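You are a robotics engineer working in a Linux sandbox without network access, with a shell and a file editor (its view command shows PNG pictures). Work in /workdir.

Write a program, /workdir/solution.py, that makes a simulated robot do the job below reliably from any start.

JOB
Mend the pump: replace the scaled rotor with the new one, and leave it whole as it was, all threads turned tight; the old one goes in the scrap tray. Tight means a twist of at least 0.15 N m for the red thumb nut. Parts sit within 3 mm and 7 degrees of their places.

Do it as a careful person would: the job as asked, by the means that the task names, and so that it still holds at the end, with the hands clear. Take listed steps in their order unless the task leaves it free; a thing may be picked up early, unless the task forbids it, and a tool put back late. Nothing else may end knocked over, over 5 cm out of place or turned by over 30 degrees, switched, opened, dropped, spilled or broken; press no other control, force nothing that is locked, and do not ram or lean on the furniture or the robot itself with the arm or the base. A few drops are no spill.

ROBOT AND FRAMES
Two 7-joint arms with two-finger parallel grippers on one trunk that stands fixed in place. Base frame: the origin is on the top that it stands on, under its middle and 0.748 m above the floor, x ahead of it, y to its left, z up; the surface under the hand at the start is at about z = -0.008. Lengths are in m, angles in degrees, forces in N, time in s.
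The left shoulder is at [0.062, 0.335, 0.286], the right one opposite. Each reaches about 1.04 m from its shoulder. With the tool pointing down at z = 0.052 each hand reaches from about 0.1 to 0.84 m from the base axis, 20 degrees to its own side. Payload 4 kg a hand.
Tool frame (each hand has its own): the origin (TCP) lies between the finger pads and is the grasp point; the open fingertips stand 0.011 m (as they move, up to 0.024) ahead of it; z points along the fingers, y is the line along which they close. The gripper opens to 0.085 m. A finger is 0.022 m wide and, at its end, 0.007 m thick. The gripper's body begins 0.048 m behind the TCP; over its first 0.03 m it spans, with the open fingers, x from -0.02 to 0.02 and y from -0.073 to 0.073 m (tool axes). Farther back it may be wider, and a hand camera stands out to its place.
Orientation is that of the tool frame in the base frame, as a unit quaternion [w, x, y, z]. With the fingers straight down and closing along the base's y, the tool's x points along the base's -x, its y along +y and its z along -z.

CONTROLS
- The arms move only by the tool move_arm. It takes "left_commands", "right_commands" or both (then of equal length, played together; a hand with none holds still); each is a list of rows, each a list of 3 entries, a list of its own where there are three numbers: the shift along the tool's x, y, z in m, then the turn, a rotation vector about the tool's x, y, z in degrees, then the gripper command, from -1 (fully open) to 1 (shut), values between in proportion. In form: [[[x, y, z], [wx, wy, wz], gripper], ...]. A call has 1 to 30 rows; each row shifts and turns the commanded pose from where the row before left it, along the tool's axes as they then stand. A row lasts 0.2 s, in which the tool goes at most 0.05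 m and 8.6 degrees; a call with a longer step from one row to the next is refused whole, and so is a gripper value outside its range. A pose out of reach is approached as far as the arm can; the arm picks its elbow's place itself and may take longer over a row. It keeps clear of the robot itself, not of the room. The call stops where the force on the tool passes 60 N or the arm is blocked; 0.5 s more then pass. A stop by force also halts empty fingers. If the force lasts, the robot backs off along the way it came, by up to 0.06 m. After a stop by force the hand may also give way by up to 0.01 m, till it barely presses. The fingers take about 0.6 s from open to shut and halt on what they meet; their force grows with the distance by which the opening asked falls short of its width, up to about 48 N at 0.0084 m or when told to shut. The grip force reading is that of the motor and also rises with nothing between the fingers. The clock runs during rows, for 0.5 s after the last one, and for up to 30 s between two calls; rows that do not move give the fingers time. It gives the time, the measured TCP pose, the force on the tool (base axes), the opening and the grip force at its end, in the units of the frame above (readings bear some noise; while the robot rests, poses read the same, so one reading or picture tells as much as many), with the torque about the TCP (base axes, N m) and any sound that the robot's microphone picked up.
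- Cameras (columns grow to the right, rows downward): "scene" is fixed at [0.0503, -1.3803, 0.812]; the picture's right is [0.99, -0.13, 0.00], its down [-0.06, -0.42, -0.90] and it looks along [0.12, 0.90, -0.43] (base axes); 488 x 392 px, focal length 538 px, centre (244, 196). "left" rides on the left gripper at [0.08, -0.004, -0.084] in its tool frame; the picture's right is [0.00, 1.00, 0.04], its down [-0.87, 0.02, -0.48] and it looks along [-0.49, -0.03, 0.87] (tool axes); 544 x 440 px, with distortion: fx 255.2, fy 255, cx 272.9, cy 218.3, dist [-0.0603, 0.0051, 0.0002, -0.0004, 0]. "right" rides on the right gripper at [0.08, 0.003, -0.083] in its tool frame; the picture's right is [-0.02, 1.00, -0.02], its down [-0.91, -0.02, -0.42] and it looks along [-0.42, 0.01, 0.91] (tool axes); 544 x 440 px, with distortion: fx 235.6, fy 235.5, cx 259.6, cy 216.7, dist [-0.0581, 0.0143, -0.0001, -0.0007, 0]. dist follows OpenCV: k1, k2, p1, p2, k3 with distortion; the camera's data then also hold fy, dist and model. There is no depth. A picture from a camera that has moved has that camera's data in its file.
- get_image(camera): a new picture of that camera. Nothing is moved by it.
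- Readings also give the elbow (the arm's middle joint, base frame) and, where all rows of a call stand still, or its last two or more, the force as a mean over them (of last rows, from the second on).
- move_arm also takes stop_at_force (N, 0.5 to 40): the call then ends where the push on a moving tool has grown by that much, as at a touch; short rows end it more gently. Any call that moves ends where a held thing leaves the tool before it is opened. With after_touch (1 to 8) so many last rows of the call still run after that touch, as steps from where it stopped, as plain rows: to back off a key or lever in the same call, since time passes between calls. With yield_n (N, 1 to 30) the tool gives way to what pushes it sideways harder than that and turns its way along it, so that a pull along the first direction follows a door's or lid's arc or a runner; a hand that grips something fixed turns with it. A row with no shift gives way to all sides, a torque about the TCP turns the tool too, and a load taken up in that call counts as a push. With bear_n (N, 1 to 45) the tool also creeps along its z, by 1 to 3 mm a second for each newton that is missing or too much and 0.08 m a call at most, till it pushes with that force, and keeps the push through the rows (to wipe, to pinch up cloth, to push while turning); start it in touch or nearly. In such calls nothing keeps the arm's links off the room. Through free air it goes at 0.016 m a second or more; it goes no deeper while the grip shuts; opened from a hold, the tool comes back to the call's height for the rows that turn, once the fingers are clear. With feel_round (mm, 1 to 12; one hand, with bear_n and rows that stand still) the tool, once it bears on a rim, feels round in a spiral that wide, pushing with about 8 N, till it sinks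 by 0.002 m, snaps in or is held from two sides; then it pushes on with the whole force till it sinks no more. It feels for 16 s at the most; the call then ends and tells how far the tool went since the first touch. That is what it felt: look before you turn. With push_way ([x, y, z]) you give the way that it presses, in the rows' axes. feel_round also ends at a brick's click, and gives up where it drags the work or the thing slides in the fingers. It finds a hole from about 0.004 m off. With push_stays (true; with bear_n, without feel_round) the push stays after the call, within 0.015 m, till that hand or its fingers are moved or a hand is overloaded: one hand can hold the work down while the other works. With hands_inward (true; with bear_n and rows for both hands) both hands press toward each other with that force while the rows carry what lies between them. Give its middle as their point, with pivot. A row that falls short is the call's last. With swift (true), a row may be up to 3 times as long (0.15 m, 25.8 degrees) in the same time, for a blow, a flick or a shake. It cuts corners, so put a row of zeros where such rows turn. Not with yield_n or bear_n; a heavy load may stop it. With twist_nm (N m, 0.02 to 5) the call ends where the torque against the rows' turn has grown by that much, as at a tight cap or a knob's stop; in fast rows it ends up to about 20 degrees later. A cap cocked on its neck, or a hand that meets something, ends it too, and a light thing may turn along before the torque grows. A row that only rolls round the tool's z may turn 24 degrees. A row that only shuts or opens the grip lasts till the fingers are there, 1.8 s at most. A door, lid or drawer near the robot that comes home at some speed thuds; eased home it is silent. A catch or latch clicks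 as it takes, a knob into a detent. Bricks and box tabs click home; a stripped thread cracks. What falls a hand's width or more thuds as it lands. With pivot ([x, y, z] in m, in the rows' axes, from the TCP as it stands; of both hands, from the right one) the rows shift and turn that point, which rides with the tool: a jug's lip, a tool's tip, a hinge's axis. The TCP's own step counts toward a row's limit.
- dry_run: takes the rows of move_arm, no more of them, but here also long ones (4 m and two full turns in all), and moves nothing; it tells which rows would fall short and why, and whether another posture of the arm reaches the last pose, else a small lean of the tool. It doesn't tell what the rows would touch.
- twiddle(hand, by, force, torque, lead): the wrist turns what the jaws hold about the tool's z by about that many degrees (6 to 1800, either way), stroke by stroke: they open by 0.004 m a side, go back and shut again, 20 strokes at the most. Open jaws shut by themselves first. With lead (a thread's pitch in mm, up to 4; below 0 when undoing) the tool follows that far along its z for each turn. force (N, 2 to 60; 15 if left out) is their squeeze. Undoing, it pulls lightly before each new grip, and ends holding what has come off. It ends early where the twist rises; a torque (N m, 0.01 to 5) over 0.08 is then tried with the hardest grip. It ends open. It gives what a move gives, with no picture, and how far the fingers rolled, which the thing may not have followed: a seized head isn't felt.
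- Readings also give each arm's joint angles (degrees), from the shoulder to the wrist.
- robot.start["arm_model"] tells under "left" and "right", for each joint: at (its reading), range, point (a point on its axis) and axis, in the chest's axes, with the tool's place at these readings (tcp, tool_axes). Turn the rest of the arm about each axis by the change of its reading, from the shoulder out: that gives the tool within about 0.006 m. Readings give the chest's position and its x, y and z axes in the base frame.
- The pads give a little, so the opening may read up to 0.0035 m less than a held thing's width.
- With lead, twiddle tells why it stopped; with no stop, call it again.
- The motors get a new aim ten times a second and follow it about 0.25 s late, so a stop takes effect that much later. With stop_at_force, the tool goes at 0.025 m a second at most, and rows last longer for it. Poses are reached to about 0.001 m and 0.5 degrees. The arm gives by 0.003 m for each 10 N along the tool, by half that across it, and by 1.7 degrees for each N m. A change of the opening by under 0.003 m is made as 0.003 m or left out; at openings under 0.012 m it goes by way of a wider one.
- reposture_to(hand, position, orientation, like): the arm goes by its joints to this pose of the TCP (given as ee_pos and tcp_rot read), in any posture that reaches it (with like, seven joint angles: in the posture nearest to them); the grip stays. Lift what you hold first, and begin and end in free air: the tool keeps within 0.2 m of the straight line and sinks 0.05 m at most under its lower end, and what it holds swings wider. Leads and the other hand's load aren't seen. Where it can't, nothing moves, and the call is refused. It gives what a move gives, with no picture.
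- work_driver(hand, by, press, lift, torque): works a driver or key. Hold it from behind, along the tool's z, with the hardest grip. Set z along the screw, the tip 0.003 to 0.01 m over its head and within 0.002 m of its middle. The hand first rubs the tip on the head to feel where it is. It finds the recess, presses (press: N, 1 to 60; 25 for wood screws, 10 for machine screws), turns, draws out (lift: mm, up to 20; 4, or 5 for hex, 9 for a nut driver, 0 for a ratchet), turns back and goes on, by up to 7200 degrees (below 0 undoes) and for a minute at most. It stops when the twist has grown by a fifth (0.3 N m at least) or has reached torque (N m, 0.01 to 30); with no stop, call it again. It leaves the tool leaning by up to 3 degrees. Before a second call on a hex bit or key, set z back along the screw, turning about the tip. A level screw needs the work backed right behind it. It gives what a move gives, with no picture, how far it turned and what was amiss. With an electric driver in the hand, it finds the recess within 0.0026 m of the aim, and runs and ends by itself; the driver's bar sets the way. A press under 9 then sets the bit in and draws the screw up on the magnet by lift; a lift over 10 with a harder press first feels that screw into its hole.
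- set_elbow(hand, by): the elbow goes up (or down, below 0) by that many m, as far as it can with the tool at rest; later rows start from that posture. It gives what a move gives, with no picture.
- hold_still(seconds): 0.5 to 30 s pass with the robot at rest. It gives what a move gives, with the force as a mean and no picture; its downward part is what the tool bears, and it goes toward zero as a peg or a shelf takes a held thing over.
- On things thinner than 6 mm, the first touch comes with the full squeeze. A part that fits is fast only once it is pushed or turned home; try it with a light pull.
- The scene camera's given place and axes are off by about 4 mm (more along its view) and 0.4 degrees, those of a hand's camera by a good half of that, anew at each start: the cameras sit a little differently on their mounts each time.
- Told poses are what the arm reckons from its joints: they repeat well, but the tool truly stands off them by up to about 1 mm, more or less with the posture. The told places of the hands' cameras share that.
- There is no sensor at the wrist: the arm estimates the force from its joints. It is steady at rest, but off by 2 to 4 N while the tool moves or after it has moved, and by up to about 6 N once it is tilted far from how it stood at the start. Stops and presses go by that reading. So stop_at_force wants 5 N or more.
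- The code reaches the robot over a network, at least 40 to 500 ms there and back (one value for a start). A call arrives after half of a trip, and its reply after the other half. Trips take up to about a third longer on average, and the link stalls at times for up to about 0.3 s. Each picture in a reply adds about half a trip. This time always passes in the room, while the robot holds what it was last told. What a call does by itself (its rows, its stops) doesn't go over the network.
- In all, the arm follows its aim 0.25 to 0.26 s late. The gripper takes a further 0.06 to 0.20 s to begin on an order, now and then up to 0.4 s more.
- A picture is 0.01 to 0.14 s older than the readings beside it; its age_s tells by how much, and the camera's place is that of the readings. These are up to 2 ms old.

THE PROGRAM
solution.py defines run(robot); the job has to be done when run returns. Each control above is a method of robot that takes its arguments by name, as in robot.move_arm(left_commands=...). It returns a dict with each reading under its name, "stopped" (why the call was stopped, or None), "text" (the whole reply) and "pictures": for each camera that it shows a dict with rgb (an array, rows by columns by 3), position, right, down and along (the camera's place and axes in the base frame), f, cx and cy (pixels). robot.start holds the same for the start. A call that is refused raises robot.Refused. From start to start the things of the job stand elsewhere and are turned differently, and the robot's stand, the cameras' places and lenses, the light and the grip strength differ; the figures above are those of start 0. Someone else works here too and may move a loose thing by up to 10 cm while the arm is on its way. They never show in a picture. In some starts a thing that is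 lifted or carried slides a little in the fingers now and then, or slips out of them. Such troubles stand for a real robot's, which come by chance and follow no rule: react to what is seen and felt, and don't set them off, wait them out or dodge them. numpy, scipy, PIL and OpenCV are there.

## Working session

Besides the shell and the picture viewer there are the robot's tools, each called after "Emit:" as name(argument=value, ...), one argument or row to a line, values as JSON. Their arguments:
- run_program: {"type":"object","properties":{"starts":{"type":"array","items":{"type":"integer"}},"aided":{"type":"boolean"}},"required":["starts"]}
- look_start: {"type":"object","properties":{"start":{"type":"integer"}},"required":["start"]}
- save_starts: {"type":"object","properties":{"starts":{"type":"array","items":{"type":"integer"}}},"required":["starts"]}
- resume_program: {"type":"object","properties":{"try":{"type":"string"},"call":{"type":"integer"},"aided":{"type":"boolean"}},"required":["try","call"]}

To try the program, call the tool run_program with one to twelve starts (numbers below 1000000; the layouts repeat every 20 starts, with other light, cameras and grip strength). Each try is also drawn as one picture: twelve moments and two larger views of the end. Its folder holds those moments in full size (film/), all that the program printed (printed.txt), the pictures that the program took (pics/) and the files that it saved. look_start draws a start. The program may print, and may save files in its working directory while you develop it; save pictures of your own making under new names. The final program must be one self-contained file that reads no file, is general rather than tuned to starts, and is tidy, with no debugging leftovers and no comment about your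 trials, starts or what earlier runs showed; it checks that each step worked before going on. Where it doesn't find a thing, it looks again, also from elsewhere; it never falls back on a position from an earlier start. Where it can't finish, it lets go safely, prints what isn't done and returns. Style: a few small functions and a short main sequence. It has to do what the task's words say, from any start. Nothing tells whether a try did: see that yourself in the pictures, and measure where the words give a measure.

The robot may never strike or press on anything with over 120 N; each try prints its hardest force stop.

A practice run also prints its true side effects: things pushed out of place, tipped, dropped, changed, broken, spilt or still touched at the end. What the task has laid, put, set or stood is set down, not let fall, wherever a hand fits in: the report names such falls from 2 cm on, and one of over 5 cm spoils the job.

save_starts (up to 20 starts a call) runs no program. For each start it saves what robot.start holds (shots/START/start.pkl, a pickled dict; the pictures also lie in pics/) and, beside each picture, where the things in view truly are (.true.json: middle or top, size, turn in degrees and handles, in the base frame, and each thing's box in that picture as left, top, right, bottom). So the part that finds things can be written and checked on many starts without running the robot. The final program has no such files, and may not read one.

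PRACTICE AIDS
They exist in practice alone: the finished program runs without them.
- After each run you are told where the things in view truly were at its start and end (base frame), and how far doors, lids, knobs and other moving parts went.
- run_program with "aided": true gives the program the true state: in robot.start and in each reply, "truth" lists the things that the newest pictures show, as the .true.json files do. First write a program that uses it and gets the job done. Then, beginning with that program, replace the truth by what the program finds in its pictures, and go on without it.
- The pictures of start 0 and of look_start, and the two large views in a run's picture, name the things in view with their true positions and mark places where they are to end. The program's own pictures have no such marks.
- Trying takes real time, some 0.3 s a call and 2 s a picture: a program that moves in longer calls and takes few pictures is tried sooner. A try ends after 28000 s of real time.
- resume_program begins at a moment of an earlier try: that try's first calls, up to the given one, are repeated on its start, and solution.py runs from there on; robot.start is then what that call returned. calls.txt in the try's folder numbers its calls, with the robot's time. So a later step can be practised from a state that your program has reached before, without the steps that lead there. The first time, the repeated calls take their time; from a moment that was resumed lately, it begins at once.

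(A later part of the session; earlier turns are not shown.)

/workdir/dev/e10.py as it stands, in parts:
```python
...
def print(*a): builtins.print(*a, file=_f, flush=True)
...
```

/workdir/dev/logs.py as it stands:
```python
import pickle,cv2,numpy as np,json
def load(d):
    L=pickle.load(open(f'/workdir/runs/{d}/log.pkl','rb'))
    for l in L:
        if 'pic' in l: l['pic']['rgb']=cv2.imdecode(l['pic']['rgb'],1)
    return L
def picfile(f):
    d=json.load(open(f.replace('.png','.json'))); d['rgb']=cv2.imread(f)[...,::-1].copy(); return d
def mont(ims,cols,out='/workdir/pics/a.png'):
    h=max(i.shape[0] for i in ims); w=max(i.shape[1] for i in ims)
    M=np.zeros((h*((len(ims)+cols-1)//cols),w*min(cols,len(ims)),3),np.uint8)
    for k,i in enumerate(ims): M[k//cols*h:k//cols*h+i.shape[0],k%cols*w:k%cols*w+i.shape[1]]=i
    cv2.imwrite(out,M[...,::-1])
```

```bash
cd /workdir && sed -n 270,520p src/e_job.py; cat src/z_dev.py; cat dev/tr.sh dev/n.sh dev/lg.sh
```

```text
            if not self.sees(part, hand.look()) or norm((part.pose - planned) * [0.03, 0.03, 0.03, 1]) > 0.008:
                raise Trouble(f"the {part.name} is not where it was")
        if hand.lower(raised(part.pose @ pose, 0.02), part.pose @ pose, force=8):
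            raise Blocked(f"the fingers met something beside the {part.name}")

    def grip(self, part, width):
        hand = self.hand
        hand.jaws(max(0.0, width - part.squeeze))
        if abs(hand.gap - width) > 0.0045:
            hand.jaws(width + 0.018)
            raise Trouble(f"the fingers missed the {part.name}")
        hand.load, hand.held = part, inv(hand.pose) @ part.pose

    def sees_load(self, slack=(0.0007, 0.0005, 0.003, 0, 1, 1, 0), slides=(0, -0.005, 0.005, -0.01, 0.01, 0.015, 0.02)):
        """Whether the load shows between the fingers, if slid by that much. Notes how it lies there if so."""
        hand, part = self.hand, self.hand.load
        score, pose = best_fit(part, [raised(hand.pose @ hand.held, slide) for slide in slides], hand.look(), slack, 0.8)
        note('hold', part.name, round(score, 2), ((inv(hand.pose) @ pose - hand.held)[:3, 3] * 1e3).round(1), round(tilt(pose), 1), part=part, pose=pose)
        if score < 0.4 * part.least:
            return False
        hand.held = inv(hand.pose) @ pose
        return True

    def take(self, part, pose, width):
        self.reach_for(part, pose, width)
        self.grip(part, width)
        self.sees_load((0.001, 0.001, 0, 0, 0, 2, 0), (0,))
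        if part.seated and part.thread:
            unscrew(self.hand, part)
        self.hand.go(raised(self.hand.pose, part.entry if part.seated else 0.012), pace=0.005)

    def settle(self, target, entry):
        """Lowers the load till it bears, feeling for the way in if need be. Tells whether it got down to the target."""
        hand, goal = self.hand, target @ inv(self.hand.held)
        touched = hand.lower(raised(goal, entry + 0.006)) or hand.lower(raised(goal, entry + 0.002), raised(goal, -0.008))
        note('put', hand.load.name, touched, ((hand.pose - goal)[:3, 3] * 1e3).round(1))
        if hand.pose[2, 3] > goal[2, 3] + 0.004:
            if entry:
                hand.play([frame()] * 5, bear_n=8, feel_round=3)
            touched = hand.lower(raised(hand.pose, 0.004), at_height(hand.pose, goal[2, 3] - 0.008), force=10)
            note('FELT', hand.load.name, touched, ((hand.pose - goal)[:3, 3] * 1e3).round(1))
        if hand.load.soft:    # it may have slid up in the light grip, so that the fingertips touch first
            return self.sees_load() and (hand.pose @ hand.held - target)[2, 3] < (0.012 if entry else 0.019)
        return touched and hand.pose[2, 3] < goal[2, 3] + (0.004 if entry else 0.007)

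    def put(self, target, entry=0.0):
        """Sets the load down at the target, lets go and sees that it stays there."""
        hand, part, self.goal = self.hand, self.hand.load, target @ inv(self.hand.held)
        self.travel(raised(self.goal, entry + 0.018))
        if not self.sees_load():
            raise Trouble(f"the {part.name} is not in the fingers as it was")
        if not self.settle(target, entry):
            raise Blocked(f"the {part.name} did not come to rest in its place")
        part.pose, hand.load = frame((hand.pose @ hand.held - target)[:3, 3] * [1, 1, 0]) @ target, None
        hand.jaws(hand.gap + 0.016)
        hand.go(raised(hand.pose, 0.05), pace=0.015)
        if not self.sees(part, hand.look()):
            raise Trouble(f"the {part.name} did not stay in its place")

    def carry(self, part, plan, entry=0.0):
        if plan is None:
            raise Astray(f"the arm cannot reach with the {part.name}")
        pose, width, target = plan
        if not self.hand.load:
            self.take(part, pose, width)
        self.put(target, entry)

    def free_hand(self):
        """Lifts the hand, and sets down in a free place what it still holds. What it has lost must lie below it."""
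        hand, part = self.hand, self.hand.load
        self.rise(0.15)
        if part and (self.sees_load() or hand.gap > hand.opening + 0.004):
            part.pose = hand.pose @ hand.held
            self.carry(part, self.planner.plan_aside(part, [(inv(hand.held), hand.gap)], spins=1))
            self.rise(0.15)
        elif part:
            part.pose, hand.load = frame((*(hand.pose @ hand.held)[:2, 3], self.table.z), heading(hand.pose @ hand.held)), None
        hand.jaws(FULL_GAP)

    def withdraw(self):
        """Leaves the hand empty and clear of everything."""
        for _ in range(self.TRIES):
            with suppress(Trouble):
                self.free_hand()
                return self.hand.park()
        print(f"The {self.hand.side} hand could not be withdrawn.")

    def fetch(self, part):
        try:
            self.find(part)
            self.set_aside(part)
        finally:
            self.withdraw()

    def recover(self, part, trouble):
        """Frees the hand and finds the part anew. A place at which the hand was blocked is not tried again."""
        if isinstance(trouble, Blocked) and self.goal is not None and norm((self.goal - part.seat)[:2, 3]) > 0.01:
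            self.planner.shunned.append(self.goal)
        self.free_hand()
        if isinstance(trouble, Astray):
            self.hand.park()
            self.mate.fetch(part)
        self.find(part)

    def persist(self, step, part, *more):
        """Tries a step again and again where it fails."""
        self.planner.shunned.clear()
        troubles = []
        while len(troubles) < self.TRIES:
            try:
                if troubles:
                    self.recover(part, troubles[-1])
                return step(part, *more)
            except Trouble as trouble:
                note('TROUBLE', trouble)
                troubles.append(trouble)
        raise troubles[-1]

    # ------------------------------------------------------------ the steps of the job

    def set_aside(self, part):
        grasps = part.lying_grasps() if part.lying else part.grasps(not part.seated)
        self.carry(part, self.planner.plan_aside(part, grasps, 1 if part.seated else None))

    def bring(self, part, planning, entry=0.0):
        """Carries the part as planned, by way of better places while no single grip will do."""
        for _ in range(3):
            if (plan := planning()) is not None:
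                break
            self.set_aside(part)
        self.carry(part, plan, entry)

    def scrap(self, part, tray):
        def planning():
            grasps = part.lying_grasps() if part.lying else part.grasps(not part.seated)
            spots = np.array([tray.pose @ frame((0, 0, TRAY_FLOOR), yaw) for yaw in range(0, 360, 15)])
            return self.planner.plan(part, grasps, spots @ part.rest(part.lying), spins=1 if part.seated else None)

        def scrapped():
            self.find(tray)
            middle = carried(inv(tray.pose) @ part.pose, outline(part.shape)).mean(0)
            return (np.abs(middle[:2]) < tray.shape[0].core).all()

        if not scrapped():
            self.bring(part, planning)
            if not scrapped():
                raise Trouble(f"the {part.name} is not in the {tray.name}")

    def put_in(self, part):
        def planning():
            seats = raised(part.seat, part.thread) @ part.spins
            turned = 1 - np.eye(len(seats))
            return None if tilt(part.pose) > 0.5 else self.planner.plan(part, part.grasps(False), seats, 20 * turned)

        if not part.seated:
            self.bring(part, planning, part.entry)
        if not part.seated:
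            raise Trouble(f"the {part.name} is not in its seat")

    def put_on(self, part, base):
        """Puts a part on the middle of another one, which has some play in its own seat."""
        if not part.seated:
            self.travel(raised(part.seat @ part.grasps(False)[0][0], 0.045))
            if not self.sees(base, self.hand.look()):
                raise Trouble(f"the {base.name} is not in its seat")
            part.seat[:2, 3] = base.pose[:2, 3]
        self.put_in(part)

    def screw_on(self, nut):
        self.put_in(nut)
        self.hand.opening = nut.width + 0.012
        self.travel(frame(nut.pose[:3, 3], heading(nut.seat)) @ nut.grasps(False)[0][0])
        screw_tight(self.hand, nut)
        self.hand.go(raised(self.hand.pose, 0.05), pace=0.015)
        nut.pose = nut.seat
        if not self.sees(nut, self.hand.look()) or distance(nut.pose, nut.seat) > 0.003:
            raise Trouble("a thumb nut is not down on the cover")

    def snap_on(self, part):
        """Puts the part on and presses on its top, harder and harder, until it snaps home."""
        self.put_in(part)
        hand = self.hand
        pose, hand.opening = grasp(part.shape[0].top, 0.02, 0)
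        home = part.seat @ pose
        self.travel(raised(home, 0.025))
        hand.lower(raised(home, -0.01))
        for _ in range(16):
            if "snap" in hand.text or hand.push > 50:
                break
            hand.play([frame((0, 0, 0.003)), frame(), frame()])
        snapped = "snap" in hand.text or hand.pose[2, 3] < home[2, 3]
        part.pose = raised(part.seat, 0 if snapped else (hand.pose - home)[2, 3])
        note('pressed', snapped, hand.push, ((hand.pose - home)[:3, 3] * 1e3).round(1))
        hand.go(raised(hand.pose, 0.08), pace=0.015)
        if not (snapped and self.sees(part, hand.look())):
            raise Trouble(f"the {part.name} did not snap on")


# ---------------------------------------------------------------- the job

def survey(hand, other):
    """Finds the pump, the new rotor and the tray. Gives a fitter who knows them, and the things themselves."""
    rough, views = find_pump(hand)
    pump, size = measure_pump(hand, rough, views)
    body, *fitted, new = (part.sized(pump, size) for part in (BODY, STRAINER, RING, *NUTS, COVER, OLD_ROTOR, NEW_ROTOR))
    for part in body, *fitted:
        part.pose = part.seat.copy()
    tray = replace(TRAY)
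    table = Table(pump[2, 3], [*hand.posts, hand.shoulder[:2]], [body, *fitted, new, tray])
    for view in views:
        table.add(view)
    fitter = Fitter(Planner(hand, hand, table, pump), Fitter(Planner(other, hand, table, pump)))
    for part in tray, new:
        score, part.pose = next(iter(locate(part, views, table.open_cells(MIDDLE, 0.5, 0.003))), (0, None))
        if score < part.least:
            fitter.search(part, pump[:2, 3])
    return fitter, [*fitted, new, tray]


def steps(fitter, things):
    """The steps of the job in their order: what each achieves, its method and the things it works on."""
    strainer, ring, *nuts, cover, old, new, tray = things
    return [*((f"{part.name} off", fitter.set_aside, part) for part in (strainer, ring, *nuts, cover)),
            ("scaled rotor into the scrap tray", fitter.scrap, old, tray),
            ("new rotor into the pump", fitter.put_in, new),
            ("cover on", fitter.put_in, cover),
            *(("thumb nut on and tight", fitter.screw_on, nut) for nut in nuts[::-1]),
            ("filter ring on", fitter.put_on, ring, cover),
            ("strainer on", fitter.snap_on, strainer)]


def run(robot):
    hand, other = Hand(robot, "right"), Hand(robot, "left")
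    fitter, to_do = None, [("the whole repair",)]
    try:
        other.park()
        fitter, things = survey(hand, other)
        to_do = steps(fitter, things)
        while to_do:
            fitter.persist(*to_do[0][1:])
            to_do.pop(0)
    except Trouble as trouble:
        print(f"Stopped, as {trouble}. Not done:", "; ".join(step[0] for step in to_do))
    if fitter:
        fitter.withdraw()
    note('DONE' if not to_do else 'FAILED', hand.look() and '')

# ---- dev wrapper
import pickle, traceback, time
np.set_printoptions(suppress=True, precision=4, linewidth=250)
_LOG, _OUT, _ST = [], open('out.txt', 'w'), dict(truth=[], n=0, clock=0)
def note(*a, part=None, pose=None, **k):
    x = ''
    if part is not None:
        if _LOG: _LOG[-1].setdefault('fits', []).append((a[0], part.name, pose, [p.sizes for p in part.shape]))
        key = part.name.split()[0 if 'rotor' in part.name else -1]
        c = carried(pose, [0, 0, max(p.top for p in part.shape) / 2])
        ts = sorted([t for t in _ST['truth'] if key in t['name'] and 'centre' in t], key=lambda t: norm(t['centre'] - c))
        if ts: x = 'ERR %s yaw %.0f tilt %s' % (((c - ts[0]['centre']) * 1e3).round(1), wrapped(heading(pose) - ts[0]['yaw'], part.symmetry), ts[0]['tilt'])
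    print('#%d' % _ST['n'], *a, x, file=_OUT, flush=True)
class _Proxy:
    def __init__(s, r): s.r, s.start, s.Refused = r, r.start, r.Refused
    def __getattr__(s, name):
        def call(**k):
            r = getattr(s.r, name)(**k); _ST['n'] += 1
            if name == 'get_image': _ST['truth'] = r.get('truth') or []; _ST['pic'] = r['pictures'][k['camera']]
            elif 'clock' in r:
                _ST['clock'] = r['clock']
                S = k.get('hand') or ('left' if 'left_commands' in k else 'right')
                M = frame(r[S + '_ee_pos']); M[:3, :3] = Rotation.from_quat(np.roll(r[S + '_tcp_rot'], -1)).as_matrix()
                if r['stopped'] or S not in _ST or 'feel_round' in k or 'hand' in k or 'out of reach' in r['text']: _ST[S] = M
                else:
                    for row in k[S + '_commands']: _ST[S] = _ST[S] @ nudge(np.r_[row[0], row[1]])
                ex = [l[:230] for l in r['text'].split('\n') if l and not l.startswith(('left_', 'right_', 'chest', 'clock', 'right joints', 'left joints', 'head pan', 'stops so')) and 'mean' not in l]
                print('    .%d' % _ST['n'], r['clock'], len(k.get(S + '_commands', [])), *(['LEFT'] if S == 'left' else []), *['%s=%s' % i for i in k.items() if 'commands' not in i[0] and i[0] not in ('position', 'orientation')], np.array(r[S + '_ee_pos']), 'lag', ((M - _ST[S])[:3, 3] * 1e3).round(1), 'f', np.array(r[S + '_force']), 'tz', r[S + '_torque'][2], 'gap', r[S + '_finger_gap'], 'q', np.round(r[S + '_joint angles']).astype(int), *(['!!'] + ex if ex else []), file=_OUT, flush=True)
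            return r
        return call
_look = Hand.look
def _logged_look(h):
    v = _look(h); p = _ST['pic']
    _LOG.append(dict(side=h.side, tag=_ST['n'], pic=dict(p, rgb=cv2.imencode('.jpg', p['rgb'], [1, 97])[1]), truth=_ST['truth'], p=h.pose[:3, 3], R=h.pose[:3, :3], gap=h.gap, error=h.camera.error.copy()))
    return v
Hand.look = _logged_look
_run = run
def run(robot):
    t0 = time.process_time()
    try: _run(_Proxy(robot))
    except Exception as e: note('CRASH', traceback.format_exc()); print('CRASH', repr(e))
    finally:
        note('END clock', _ST['clock'], 'cpu', round(time.process_time() - t0), 'pics', len(_LOG)); pickle.dump(_LOG, open('log.pkl', 'wb'))
#!/bin/bash
# tr.sh runprefix [before] [max]: troubles with context
for d in /workdir/runs/$1*; do echo "== $(basename $d)"; grep -v '^    \.' $d/out.txt | grep -E -m${3:-3} -B${2:-2} 'TROUBLE|FELT' | sed -E 's/ +/ /g; s/np.float64//g; s/array//g' | cut -c1-170; done
#!/bin/bash
# n.sh run from to : notes only
/workdir/dev/lg.sh $1 $2 $3 400 | grep -E '^#|out of reach' | sed -E 's/array//g; s/lag \[[^]]*\] //; s/ tz [-0-9.]+//; s/right hand out of reach, approached as far as the arm can/OOR/' | cut -c1-${4:-170}
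#!/bin/bash
# lg.sh run from to
awk -v a=$2 -v b=$3 '{n=$1; gsub(/[#.]/,"",n); if (n+0>=a && n+0<=b) print}' /workdir/runs/$1/out.txt | sed -E 's/ \(right hand\)//; s/the commanded pose is now the measured one/cmd=meas/; s/the force on the tool changed.*asked/FORCE/; s/ +/ /g; s/np.float64//g' | cut -c1-${4:-190}
```

Emit:
run_program(
  starts=[15,16,18,1,2,8,9,20,23,25,26,27],
  aided=true,
)

```text
start 15: the program ran to its end; ended at 1176 s after 735 calls; force stops 0; side effects: none; picture: runs/023_start15/film.png
truly, at the start (base frame, m): new rotor middle [0.338, 0.157, 0.017], turned 171.0 degrees; pump strainer middle [0.291, 0.046, 0.061], turned -92.0 degrees; scrap tray top [0.182, -0.004, -0.004], turned -91.0 degrees; pump leaflet middle [0.533, 0.106, 0.122], turned -77.0 degrees; black stand middle [0.535, -0.348, 0.002], turned 137.0 degrees; scrap tray middle [0.182, -0.004, 0.004], turned -91.0 degrees; rotor stand middle [0.24, 0.264, 0.002], turned 163.0 degrees
truly, at the end (base frame, m): new rotor middle [0.291, 0.046, 0.034], turned -92.0 degrees; pump strainer middle [0.291, 0.046, 0.061], turned -92.0 degrees; scaled rotor middle [0.181, -0.006, 0.021], turned -90.0 degrees; scrap tray top [0.182, -0.004, -0.004], turned -91.0 degrees

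start 16: the program ran to its end; ended at 1327 s after 782 calls; force stops 0; side effects: none; picture: runs/023_start16/film.png
truly, at the start (base frame, m): new rotor middle [0.351, -0.1, 0.027], turned -142.0 degrees; pump cover middle [0.487, 0.028, 0.073], turned 4.0 degrees; pump strainer middle [0.487, 0.028, 0.074], turned 4.0 degrees; scrap tray top [0.653, 0.025, 0.003], turned 31.0 degrees; pump leaflet middle [0.559, 0.347, 0.122], turned 16.0 degrees; rotor stand middle [0.331, 0.045, 0.01], turned -31.0 degrees
truly, at the end (base frame, m): new rotor middle [0.487, 0.028, 0.045], turned -176.0 degrees; pump cover middle [0.488, 0.028, 0.073], turned 4.0 degrees; pump strainer middle [0.487, 0.028, 0.074], turned 4.0 degrees; scaled rotor middle [0.653, 0.027, 0.03], turned -7.0 degrees; scrap tray top [0.653, 0.025, 0.003], turned 31.0 degrees

start 18: the program ran to its end; ended at 1318 s after 730 calls; force stops 0; side effects: none; picture: runs/023_start18/film.png
truly, at the start (base frame, m): new rotor middle [0.223, 0.055, 0.021], turned 148.0 degrees; pump cover middle [0.343, -0.013, 0.067], turned 6.0 degrees; pump strainer middle [0.343, -0.013, 0.068], turned 6.0 degrees; scrap tray top [0.606, -0.049, -0.002], turned 38.0 degrees; pump leaflet middle [0.406, 0.284, 0.119], turned 19.0 degrees; scrap tray middle [0.606, -0.049, 0.007], turned 38.0 degrees
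truly, at the end (base frame, m): new rotor middle [0.343, -0.013, 0.039], turned 126.0 degrees; pump cover middle [0.344, -0.012, 0.067], turned 6.0 degrees; pump strainer middle [0.343, -0.013, 0.068], turned 6.0 degrees; scaled rotor middle [0.607, -0.05, 0.025], turned -7.0 degrees; scrap tray top [0.606, -0.049, -0.002], turned 38.0 degrees

start 1: the program ran to its end; ended at 1478 s after 876 calls; force stops 0; side effects: none; picture: runs/023_start1/film.png
truly, at the start (base frame, m): new rotor middle [0.418, -0.077, 0.021], turned -25.0 degrees; pump cover middle [0.5, 0.039, 0.064], turned 5.0 degrees; pump strainer middle [0.5, 0.039, 0.065], turned 5.0 degrees; scrap tray top [0.756, -0.063, 0.0], turned 43.0 degrees; pump leaflet middle [0.539, 0.401, 0.126], turned -8.0 degrees; rotor stand middle [0.265, 0.002, 0.007], turned -141.0 degrees; scrap tray middle [0.756, -0.063, 0.008], turned 43.0 degrees
truly, at the end (base frame, m): new rotor middle [0.5, 0.039, 0.038], turned -55.0 degrees; pump cover middle [0.5, 0.039, 0.064], turned 5.0 degrees; pump strainer middle [0.5, 0.039, 0.065], turned 5.0 degrees; scaled rotor middle [0.758, -0.063, 0.025], turned 13.0 degrees; scrap tray top [0.756, -0.063, 0.0], turned 43.0 degrees

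start 2: the program ran to its end; ended at 1610 s after 832 calls; force stops 0; side effects: none; picture: runs/023_start2/film.png
truly, at the start (base frame, m): new rotor middle [0.277, 0.37, 0.019], turned 5.0 degrees; pump strainer middle [0.329, 0.065, 0.063], turned -93.0 degrees; scrap tray top [0.326, -0.281, -0.002], turned -96.0 degrees; pump leaflet middle [0.571, -0.055, 0.119], turned -104.0 degrees; scrap tray middle [0.326, -0.281, 0.006], turned -96.0 degrees; rotor stand middle [0.286, 0.289, 0.005], turned -160.0 degrees; black stand middle [0.481, -0.412, 0.005], turned -152.0 degrees
truly, at the end (base frame, m): new rotor middle [0.329, 0.064, 0.036], turned 88.0 degrees; pump strainer middle [0.329, 0.065, 0.063], turned -93.0 degrees; scaled rotor middle [0.327, -0.281, 0.023], turned -141.0 degrees; scrap tray top [0.326, -0.281, -0.002], turned -96.0 degrees

start 8: the program ran to its end; ended at 2297 s after 1063 calls; force stops 0; side effects: none; picture: runs/023_start8/film.png
truly, at the start (base frame, m): new rotor middle [0.18, 0.152, 0.015], turned -9.0 degrees; pump strainer middle [0.276, 0.112, 0.058], turned -85.0 degrees; scrap tray top [0.207, -0.235, -0.006], turned -116.0 degrees; pump leaflet middle [0.671, 0.104, 0.118], turned -80.0 degrees; rotor stand middle [0.198, 0.329, 0.0], turned 164.0 degrees; black stand middle [0.529, -0.239, 0.0], turned 145.0 degrees; scrap tray middle [0.207, -0.235, 0.002], turned -116.0 degrees
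truly, at the end (base frame, m): pump cover middle [0.277, 0.112, 0.057], turned -85.0 degrees; filter ring middle [0.277, 0.112, 0.061], turned -84.0 degrees; red thumb nut middle [0.273, 0.148, 0.059], turned -76.0 degrees; red thumb nut middle [0.279, 0.076, 0.059], turned 47.0 degrees; pump strainer middle [0.38, 0.129, 0.018], turned -73.0 degrees; scaled rotor middle [0.206, -0.232, 0.019], turned -148.0 degrees; scrap tray top [0.207, -0.235, -0.006], turned -116.0 degrees
Stopped, as the strainer was not found. Not done: strainer on

start 9: the program ran to its end; ended at 1162 s after 709 calls; force stops 0; side effects: none; picture: runs/023_start9/film.png
truly, at the start (base frame, m): new rotor middle [0.329, 0.073, 0.022], turned 34.0 degrees; pump strainer middle [0.243, 0.189, 0.069], turned -85.0 degrees; scrap tray top [0.302, -0.119, -0.001], turned -114.0 degrees; pump leaflet middle [0.593, 0.079, 0.12], turned -64.0 degrees; scrap tray middle [0.302, -0.119, 0.007], turned -114.0 degrees; black stand middle [0.524, -0.144, 0.007], turned 177.0 degrees; rotor stand middle [0.16, 0.43, 0.007], turned -159.0 degrees
truly, at the end (base frame, m): new rotor middle [0.243, 0.189, 0.04], turned 95.0 degrees; pump strainer middle [0.243, 0.189, 0.069], turned -85.0 degrees; scaled rotor middle [0.298, -0.117, 0.026], turned -113.0 degrees; scrap tray top [0.302, -0.119, -0.001], turned -114.0 degrees

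start 20: the program ran to its end; ended at 2409 s after 621 calls; force stops 0; side effects: none; picture: runs/023_start20/film.png
truly, at the start (base frame, m): new rotor middle [0.306, 0.306, 0.018], turned -29.0 degrees; pump strainer middle [0.224, 0.139, 0.064], turned -93.0 degrees; scrap tray top [0.301, -0.157, -0.004], turned -106.0 degrees; pump leaflet middle [0.559, 0.195, 0.117], turned -73.0 degrees; scrap tray middle [0.301, -0.157, 0.004], turned -106.0 degrees; rotor stand middle [0.233, 0.368, 0.003], turned -37.0 degrees
truly, at the end (base frame, m): new rotor middle [0.303, 0.253, 0.008], turned -12.0 degrees; pump cover middle [0.418, -0.041, 0.003], turned -48.0 degrees; filter ring middle [0.254, -0.012, 0.001], turned -93.0 degrees; red thumb nut middle [0.329, 0.018, -0.001], turned 136.0 degrees; red thumb nut middle [0.299, 0.214, -0.001], turned 110.0 degrees; pump strainer middle [0.373, 0.125, 0.012], turned -93.0 degrees; scaled rotor middle [0.3, -0.155, 0.022], turned -136.0 degrees; scrap tray top [0.301, -0.157, -0.004], turned -106.0 degrees
Stopped, as a pose was out of reach. Not done: new rotor into the pump; cover on; thumb nut on and tight; thumb nut on and tight; filter ring on; strainer on

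start 23: the program ran to its end; ended at 1167 s after 709 calls; force stops 0; side effects: none; picture: runs/023_start23/film.png
truly, at the start (base frame, m): new rotor middle [0.243, 0.091, 0.019], turned -77.0 degrees; pump cover middle [0.552, -0.001, 0.063], turned 7.0 degrees; pump strainer middle [0.552, -0.001, 0.064], turned 7.0 degrees; scrap tray top [0.711, -0.015, -0.003], turned 24.0 degrees; pump leaflet middle [0.625, 0.261, 0.13], turned 17.0 degrees; rotor stand middle [0.347, -0.082, 0.004], turned -39.0 degrees
truly, at the end (base frame, m): new rotor middle [0.553, -0.001, 0.036], turned -53.0 degrees; pump cover middle [0.553, 0.0, 0.063], turned 7.0 degrees; pump strainer middle [0.552, -0.001, 0.064], turned 7.0 degrees; scaled rotor middle [0.707, -0.013, 0.023], turned -7.0 degrees; scrap tray top [0.711, -0.015, -0.003], turned 24.0 degrees

start 25: the program ran to its end; ended at 1328 s after 743 calls; force stops 0; side effects: none; picture: runs/023_start25/film.png
truly, at the start (base frame, m): new rotor middle [0.174, 0.18, 0.026], turned 92.0 degrees; pump strainer middle [0.25, 0.065, 0.074], turned -90.0 degrees; scrap tray top [0.118, -0.16, 0.002], turned -97.0 degrees; pump leaflet middle [0.483, -0.007, 0.14], turned -87.0 degrees; rotor stand middle [0.16, 0.287, 0.01], turned 146.0 degrees; black stand middle [0.428, -0.372, 0.01], turned -162.0 degrees
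truly, at the end (base frame, m): new rotor middle [0.25, 0.065, 0.044], turned 149.0 degrees; pump strainer middle [0.25, 0.065, 0.074], turned -90.0 degrees; scaled rotor middle [0.126, -0.163, 0.03], turned -143.0 degrees; scrap tray top [0.118, -0.16, 0.002], turned -97.0 degrees

start 26: the program ran to its end; ended at 1252 s after 722 calls; force stops 0; side effects: none; picture: runs/023_start26/film.png
truly, at the start (base frame, m): new rotor middle [0.186, 0.145, 0.018], turned -2.0 degrees; pump strainer middle [0.268, 0.146, 0.062], turned -92.0 degrees; scrap tray top [0.192, -0.119, -0.003], turned -86.0 degrees; pump leaflet middle [0.498, 0.196, 0.121], turned -80.0 degrees; rotor stand middle [0.256, 0.371, 0.003], turned 160.0 degrees; scrap tray middle [0.192, -0.119, 0.005], turned -86.0 degrees
truly, at the end (base frame, m): pump strainer middle [0.268, 0.146, 0.062], turned -92.0 degrees; scaled rotor middle [0.192, -0.118, 0.022], turned -101.0 degrees; scrap tray top [0.192, -0.119, -0.003], turned -86.0 degrees

start 27: the program ran to its end; ended at 1282 s after 796 calls; force stops 0; side effects: none; picture: runs/023_start27/film.png
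truly, at the start (base frame, m): new rotor middle [0.2, 0.254, 0.025], turned -171.0 degrees; pump strainer middle [0.304, 0.086, 0.073], turned -95.0 degrees; scrap tray top [0.21, -0.265, 0.002], turned -119.0 degrees; pump leaflet middle [0.554, 0.085, 0.13], turned -80.0 degrees; rotor stand middle [0.31, 0.259, 0.009], turned -172.0 degrees; scrap tray middle [0.21, -0.265, 0.01], turned -119.0 degrees
truly, at the end (base frame, m): new rotor middle [0.303, 0.087, 0.043], turned -96.0 degrees; pump strainer middle [0.304, 0.086, 0.073], turned -95.0 degrees; scaled rotor middle [0.21, -0.265, 0.029], turned -73.0 degrees; scrap tray top [0.21, -0.265, 0.002], turned -119.0 degrees
```

```bash
cd /workdir; cp -r src dev/src_023; for d in runs/023_*; do echo "$(basename $d) troubles $(grep -c TROUBLE $d/out.txt) $(grep END $d/out.txt) | $(grep twists $d/out.txt | sed -E 's/.*(.{30})\]/\1/' | tr '\n' '|')"; done; dev/tr.sh 023_start8 3 12 | tail -50
```

```text
023_start1 troubles 2 #876 END clock 1478.0 cpu 41 pics 104  |  -0.06  0.07  0.18  0.25  0.51 | -0.01 -0.01  0.17  0.3   0.38 |
023_start15 troubles 0 #735 END clock 1175.5 cpu 33 pics 79  |   0.01  0.36  0.12  0.1   0.27 |  0.09  0.01  0.35  0.12  0.5  |
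023_start16 troubles 4 #782 END clock 1326.8 cpu 64 pics 135  |   0.    0.13  0.08  0.55  0.52 |  0.08  0.06  0.01  0.39  0.63 |
023_start18 troubles 0 #730 END clock 1317.4 cpu 28 pics 79  |  -0.01  0.   -0.03  0.35  0.5  |  0.2   0.27 -0.09  0.08  0.28 |
023_start2 troubles 0 #832 END clock 1609.8 cpu 151 pics 103  |  -0.03  0.09 -0.1   0.31  0.34 |  0.01  0.    0.06  0.3   0.21 |
023_start20 troubles 8 #621 END clock 2409.2 cpu 1373 pics 148  | 
023_start23 troubles 1 #709 END clock 1166.4 cpu 49 pics 93  |   0.01  0.   -0.01  0.49  0.35 |  0.    0.    0.03  0.27  0.43 |
023_start25 troubles 0 #743 END clock 1327.1 cpu 37 pics 84  |  -0.01 -0.02  0.51 -0.09  0.69 | -0.14 -0.02 -0.06  0.33  0.27 |
023_start26 troubles 0 #722 END clock 1251.2 cpu 34 pics 79  |   0.02 -0.2  -0.07  0.32  0.37 | -0.03  0.    0.    0.25  0.32 |
023_start27 troubles 0 #796 END clock 1281.8 cpu 35 pics 89  |   0.04  0.01  0.16  0.65  0.69 |  0.   -0.04  0.    0.47  0.22 |
023_start8 troubles 9 #1063 END clock 2296.7 cpu 419 pics 181  |   0.07  0.07  0.32 -0.15  0.38 |  0.02  0.01 -0.03  0.33  0.27 |
023_start9 troubles 0 #709 END clock 1161.7 cpu 33 pics 79  |   0.02  0.02  0.07  0.28  0.32 | -0.04  0.    0.4   0.    0.33 |
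== 023_start8
#397 sees new rotor 0.34 [-0.2 -0.2 0. ] ERR [-0.1 -0.1 0.8] yaw -1 tilt 0
#399 sees new rotor 0.37 [0.3 0.2 0. ] ERR [0.2 0. 0.8] yaw -1 tilt 0
#402 hold new rotor 0.17 [ 0.2 -0.3 -0. ] 0.0 ERR [0.1 0.3 0.8] yaw -0 tilt 1
#403 TROUBLE the new rotor slipped out of the fingers 
--
#816 sees strainer 0.74 [-0.1 -0.1 0. ] ERR [-0.6 0.4 0.1] yaw -0 tilt 0
#818 sees strainer 0.73 [0.1 0.2 0. ] ERR [-0.5 0.6 0.1] yaw -0 tilt 0
#821 hold strainer 0.63 [-0.3 -0.7 0. ] 0.0 ERR [-0.1 0.2 0.1] yaw -1 tilt 0
#823 TROUBLE the strainer slipped out of the fingers 
--
#854 locate strainer [(0.12, ([ 0.382, 0.132, -0.009]), 0)] 
#856 locate strainer [(0.0, ([ 0.028, -0.042, -0.009]), 0)] 
#858 locate strainer [(0.06, ([ 0.028, -0.043, -0.009]), 0)] 
#858 TROUBLE the strainer was not found 
--
#884 locate strainer [(0.11, ([ 0.373, 0.128, -0.009]), 0), (0.07, ([ 0.387, 0.131, -0.009]), 0)] 
#886 locate strainer [(0.11, ([ 0.373, 0.128, -0.009]), 0), (0.1, ([ 0.386, 0.132, -0.009]), 0)] 
#888 locate strainer [(0.12, ([ 0.387, 0.131, -0.009]), 0)] 
#891 TROUBLE the strainer was not found 
--
#918 locate strainer [(0.08, ([ 0.373, 0.128, -0.009]), 0), (0.08, ([ 0.387, 0.131, -0.009]), 0)] 
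#920 locate strainer [(0.11, ([ 0.386, 0.133, -0.009]), 0), (0.09, ([ 0.373, 0.128, -0.009]), 0)] 
#922 locate strainer [(0.13, ([ 0.387, 0.13 , -0.009]), 0)] 
#925 TROUBLE the strainer was not found 
--
#951 locate strainer [(0.1, ([ 0.373, 0.128, -0.009]), 0), (0.07, ([ 0.387, 0.131, -0.009]), 0)] 
#953 locate strainer [(0.12, ([ 0.386, 0.133, -0.009]), 0), (0.09, ([ 0.373, 0.128, -0.009]), 0)] 
#955 locate strainer [(0.15, ([ 0.387, 0.13 , -0.009]), 0)] 
#958 TROUBLE the strainer was not found 
--
#984 locate strainer [(0.11, ([ 0.373, 0.128, -0.009]), 0), (0.08, ([ 0.364, 0.129, -0.009]), 0)] 
#986 locate strainer [(0.11, ([ 0.373, 0.128, -0.009]), 0), (0.08, ([ 0.386, 0.133, -0.009]), 0)] 
#988 locate strainer [(0.11, ([ 0.387, 0.131, -0.009]), 0)] 
#991 TROUBLE the strainer was not found 
--
#1018 locate strainer [(0.09, ([ 0.386, 0.131, -0.009]), 0), (0.04, ([ 0.363, 0.13 , -0.009]), 0)] 
#1020 locate strainer [(0.1, ([ 0.386, 0.133, -0.009]), 0)] 
#1022 locate strainer [(0.12, ([ 0.387, 0.13 , -0.009]), 0)] 
#1025 TROUBLE the strainer was not found 
--
#1052 locate strainer [(0.06, ([ 0.363, 0.129, -0.009]), 0)] 
#1054 locate strainer [] 
#1056 locate strainer [] 
#1059 TROUBLE the strainer was not found 
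```

```bash
cd /workdir && dev/lg.sh 023_start8 819 842 220; cd dev; cat show.py vt.py; python - <<'E'
import pickle
L=pickle.load(open('/workdir/runs/023_start8/log.pkl','rb'))
for l in L:
    if 820<=l['tag']<=845:
        print(l['tag'],[ (t['centre'],t['yaw'],t['tilt']) for t in l['truth'] if 'strainer' in t['name']])
E
```

```text
 .819 1415.9 10 stop_at_force=8 [0.4116 0.1282 0.0267] lag [0.4 0.2 0.5] f [-1.6 -0.2 -0.8] tz 0.02 gap 0.0748 q [ 46 54 -13 76 13 51 34]
 .820 1417.3 1 [0.4116 0.1282 0.0269] lag [0.4 0.2 0.7] f [-1.5 -0.2 -0.8] tz 0.0 gap 0.0564 q [ 46 54 -13 76 13 51 34]
#821 hold strainer 0.63 [-0.3 -0.7 0. ] 0.0 ERR [-0.1 0.2 0.1] yaw -1 tilt 0
 .822 1419.4 5 [0.4115 0.1284 0.0389] lag [0.4 0.4 0.7] f [ 1.7 0.2 -1.5] tz -0.07 gap 0.0564 q [ 45 53 -13 76 12 52 34]
 .823 1421.0 7 [0.4113 0.128 0.1264] lag [0. 0. 0.] f [-0.6 1. -1.4] tz -0.08 gap 0.0468 q [ 45 46 -14 72 11 63 35] !! stopped in row 6: the held thing left the tool; cmd=meas
#823 TROUBLE the strainer slipped out of the fingers 
 .824 1422.4 3 [0.4112 0.1283 0.1406] lag [-0.1 0.3 -0. ] f [ 2.1 -0.9 -2.3] tz -0.11 gap 0.0468 q [ 45 46 -15 71 11 65 35]
#825 hold strainer 0.01 [-0. -0.1 2. ] 0.4 ERR [ 30.4 -0.7 103.8] yaw -13 tilt 90
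 .826 1424.3 1 [0.4112 0.1282 0.1404] lag [-0.1 0.2 -0.2] f [ 2. -0.9 -2.3] tz -0.1 gap 0.0848 q [ 45 46 -15 71 11 65 35]
 .827 1426.8 8 [0.4108 0.1282 0.1612] lag [ 0.3 -0. 0.4] f [ 0.6 -0.8 -1.9] tz -0.12 gap 0.0848 q [50 43 -5 70 3 67 -1]
#828 sees strainer -0.01 [0.7 1.2 0. ] ERR [31.1 0.6 -7.9] yaw -12 tilt 90
 .829 1431.5 17 [0.41 0.1287 0.2303] lag [0.1 0.1 0.1] f [ 0.3 -0.7 -1.1] tz -0.14 gap 0.0848 q [ 63 41 21 63 -14 78 -100]
 .831 1436.0 17 [0.4101 0.128 0.2305] lag [-0.2 -0.3 -0. ] f [-1.2 0.6 -1.7] tz -0.05 gap 0.0848 q [51 40 -3 63 2 77 -1]
 .833 1440.7 17 [0.4103 0.1284 0.2305] lag [-0.4 -0.3 -0.1] f [-0.2 1. -2.2] tz -0.11 gap 0.0848 q [ 39 43 -29 62 20 79 98]
#834 locate strainer [(0.17, array([ 0.379, 0.132, -0.009]), 0), (0.16, array([ 0.369, 0.126, -0.009]), 0)] 
#834 locate strainer [(0.32, array([0.388, 0.131, 0.006]), 1), (0.31, array([0.373, 0.127, 0.007]), 3)] 
 .835 1451.6 5 [0.3885 0.1313 0.1459] lag [ 0.1 -0.4 -0.6] f [ 0.2 1.4 -0.1] tz 0.06 gap 0.0848 q [ 42 45 -24 73 18 65 78]
 .837 1455.8 15 [0.3882 0.1315 0.1472] lag [ 0.2 -0.1 0.2] f [-0.1 -0.9 -2.1] tz 0.07 gap 0.0848 q [54 43 -1 74 0 64 0]
 .839 1460.0 15 [0.3878 0.1314 0.1466] lag [-0.2 0. 0.4] f [ 1.1 0.2 -2.3] tz -0.06 gap 0.0848 q [ 66 43 21 74 -16 65 -78]
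#840 locate strainer [(0.27, array([0.388, 0.131, 0.007]), 1), (0.26, array([0.375, 0.128, 0.006]), 6)] 
 .841 1469.4 27 [ 0.5002 -0.0191 0.2702] lag [-0.2 0.6 -0.2] f [ 0.4 0.8 -0.8] tz -0.06 gap 0.0848 q [ 23 35 -24 67 14 80 106]
#842 locate strainer [(0.16, array([ 0.371, 0.127, -0.009]), 0), (0.0, array([ 0.307, 0.116, -0.009]), 0)] 
from vt import *
L=load(sys.argv[1]); ims=[]; full='-f' in sys.argv
ALL={p.name:p for p in (STRAINER,RING,NUTS[0],COVER,OLD_ROTOR,NEW_ROTOR,TRAY)}
for a in sys.argv[2:]:
    if a=='-f': continue
    if '_' in a: L=load(a); continue
    for l in L:
        if l['tag']==int(a):
            v=V(l,cam(l['error']))
            if l.get('fits') and not full:
                k,name,pose,sizes=l['fits'][-1]; sh=ALL[name].shape
                im=overlay(v,[p.scaled(sizes[0][0]/sh[0].sizes[0]) for p in sh],pose)
            else: im=v.raw.copy()
            cv2.putText(im,a,(3,14),0,.5,(255,255,0)); ims.append(im)
mont(ims,3 if full else 5)
import sys,glob; sys.path.insert(0,'/workdir/dev')
from logs import *
for f in sorted(glob.glob('/workdir/src/[a-y]_*.py')): exec(compile(open(f).read(),f,'exec'))
note=lambda *a,**k: None
np.set_printoptions(suppress=True,precision=4,linewidth=200)
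RUNS=[d.split('/')[-2] for d in sorted(glob.glob('/workdir/runs/01[12]_*/log.pkl'))]
def cam(me=None):
    c=Camera(); c.error=np.zeros(6) if me is None else me; return c
def V(l,me):
    T=np.eye(4); T[:3,:3]=l['R']; T[:3,3]=l['p']; v=View(me,l['pic'],T,l['gap']); v.raw=l['pic']['rgb']; return v
def truth(L,name,upto=None):
    for l in (L if upto is None else L[:upto+1][::-1]):
        for t in l['truth'] or []:
            if t['name']==name and 'centre' in t: return t
def tpose(t,s=1): return frame([*t['centre'][:2],t['foot_top_z'][0]],t['yaw'])@np.diag([s,s,s,1])
def overlay(v,shape,pose,size=300,im=None):
    e=v.visible_edges(shape,pose)
    if len(e)==0: return cv2.resize(v.raw,(size,size))
    h,a=v.trace(e,pose); c=(h.real.min()+h.real.max())/2+1j*(h.imag.min()+h.imag.max())/2
    r=max(np.abs((h-c).real).max(),np.abs((h-c).imag).max())*1.2+4; k=size/2/r
    M=np.array([[k,0,size/2-k*c.real],[0,k,size/2-k*c.imag]]); im=cv2.warpAffine(v.raw,M,(size,size),flags=cv2.INTER_CUBIC)
    im=(255*(im/255.)**0.75).astype(np.uint8)
    for p in (h-c)*k+size/2*(1+1j): cv2.circle(im,(int(p.real*16),int(p.imag*16)),20,(0,255,0),-1,cv2.LINE_AA,4)
    return im
def scale_of(p): return norm(p[:3,0])
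def overlay2(v,shape,pose,size=300):
    e=v.visible_edges(shape,pose)
    if len(e)==0: return cv2.resize(v.raw,(size,size))
    h,a=v.trace(e,pose); c=(h.real.min()+h.real.max())/2+1j*(h.imag.min()+h.imag.max())/2
    miss,clear=v.edges_near(e,pose,2); ag=(sample(v.grain,h)/a**2).real*np.exp(-miss**2/2)*(clear>0)
    r=max(np.abs((h-c).real).max(),np.abs((h-c).imag).max())*1.2+4; k=size/2/r
    M=np.array([[k,0,size/2-k*c.real],[0,k,size/2-k*c.imag]]); im=cv2.warpAffine(v.raw,M,(size,size),flags=cv2.INTER_CUBIC)
    im=(255*(im/255.)**0.75).astype(np.uint8)
    for p,g in zip((h-c)*k+size/2*(1+1j),ag): cv2.circle(im,(int(p.real*16),int(p.imag*16)),26,(0,255,0) if g>.35 else (255,0,0) if g<-.15 else (0,0,255),-1,cv2.LINE_AA,4)
    return im
821 [([0.411, 0.128, 0.01], -85.0, 0)]
825 [([0.38, 0.129, 0.018], -73.0, 90)]
828 [([0.38, 0.129, 0.018], -73.0, 90)]
830 [([0.38, 0.129, 0.018], -73.0, 90)]
832 [([0.38, 0.129, 0.018], -73.0, 90)]
834 [([0.38, 0.129, 0.018], -73.0, 90)]
836 [([0.38, 0.129, 0.018], -73.0, 90)]
838 [([0.38, 0.129, 0.018], -73.0, 90)]
840 [([0.38, 0.129, 0.018], -73.0, 90)]
842 [([0.38, 0.129, 0.018], -73.0, 90)]
844 [([0.38, 0.129, 0.018], -73.0, 90)]
```

```bash
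cd /workdir/dev && python show.py 023_start8 828 830 834 836 838 840 -f
```

```text
(no output)
```

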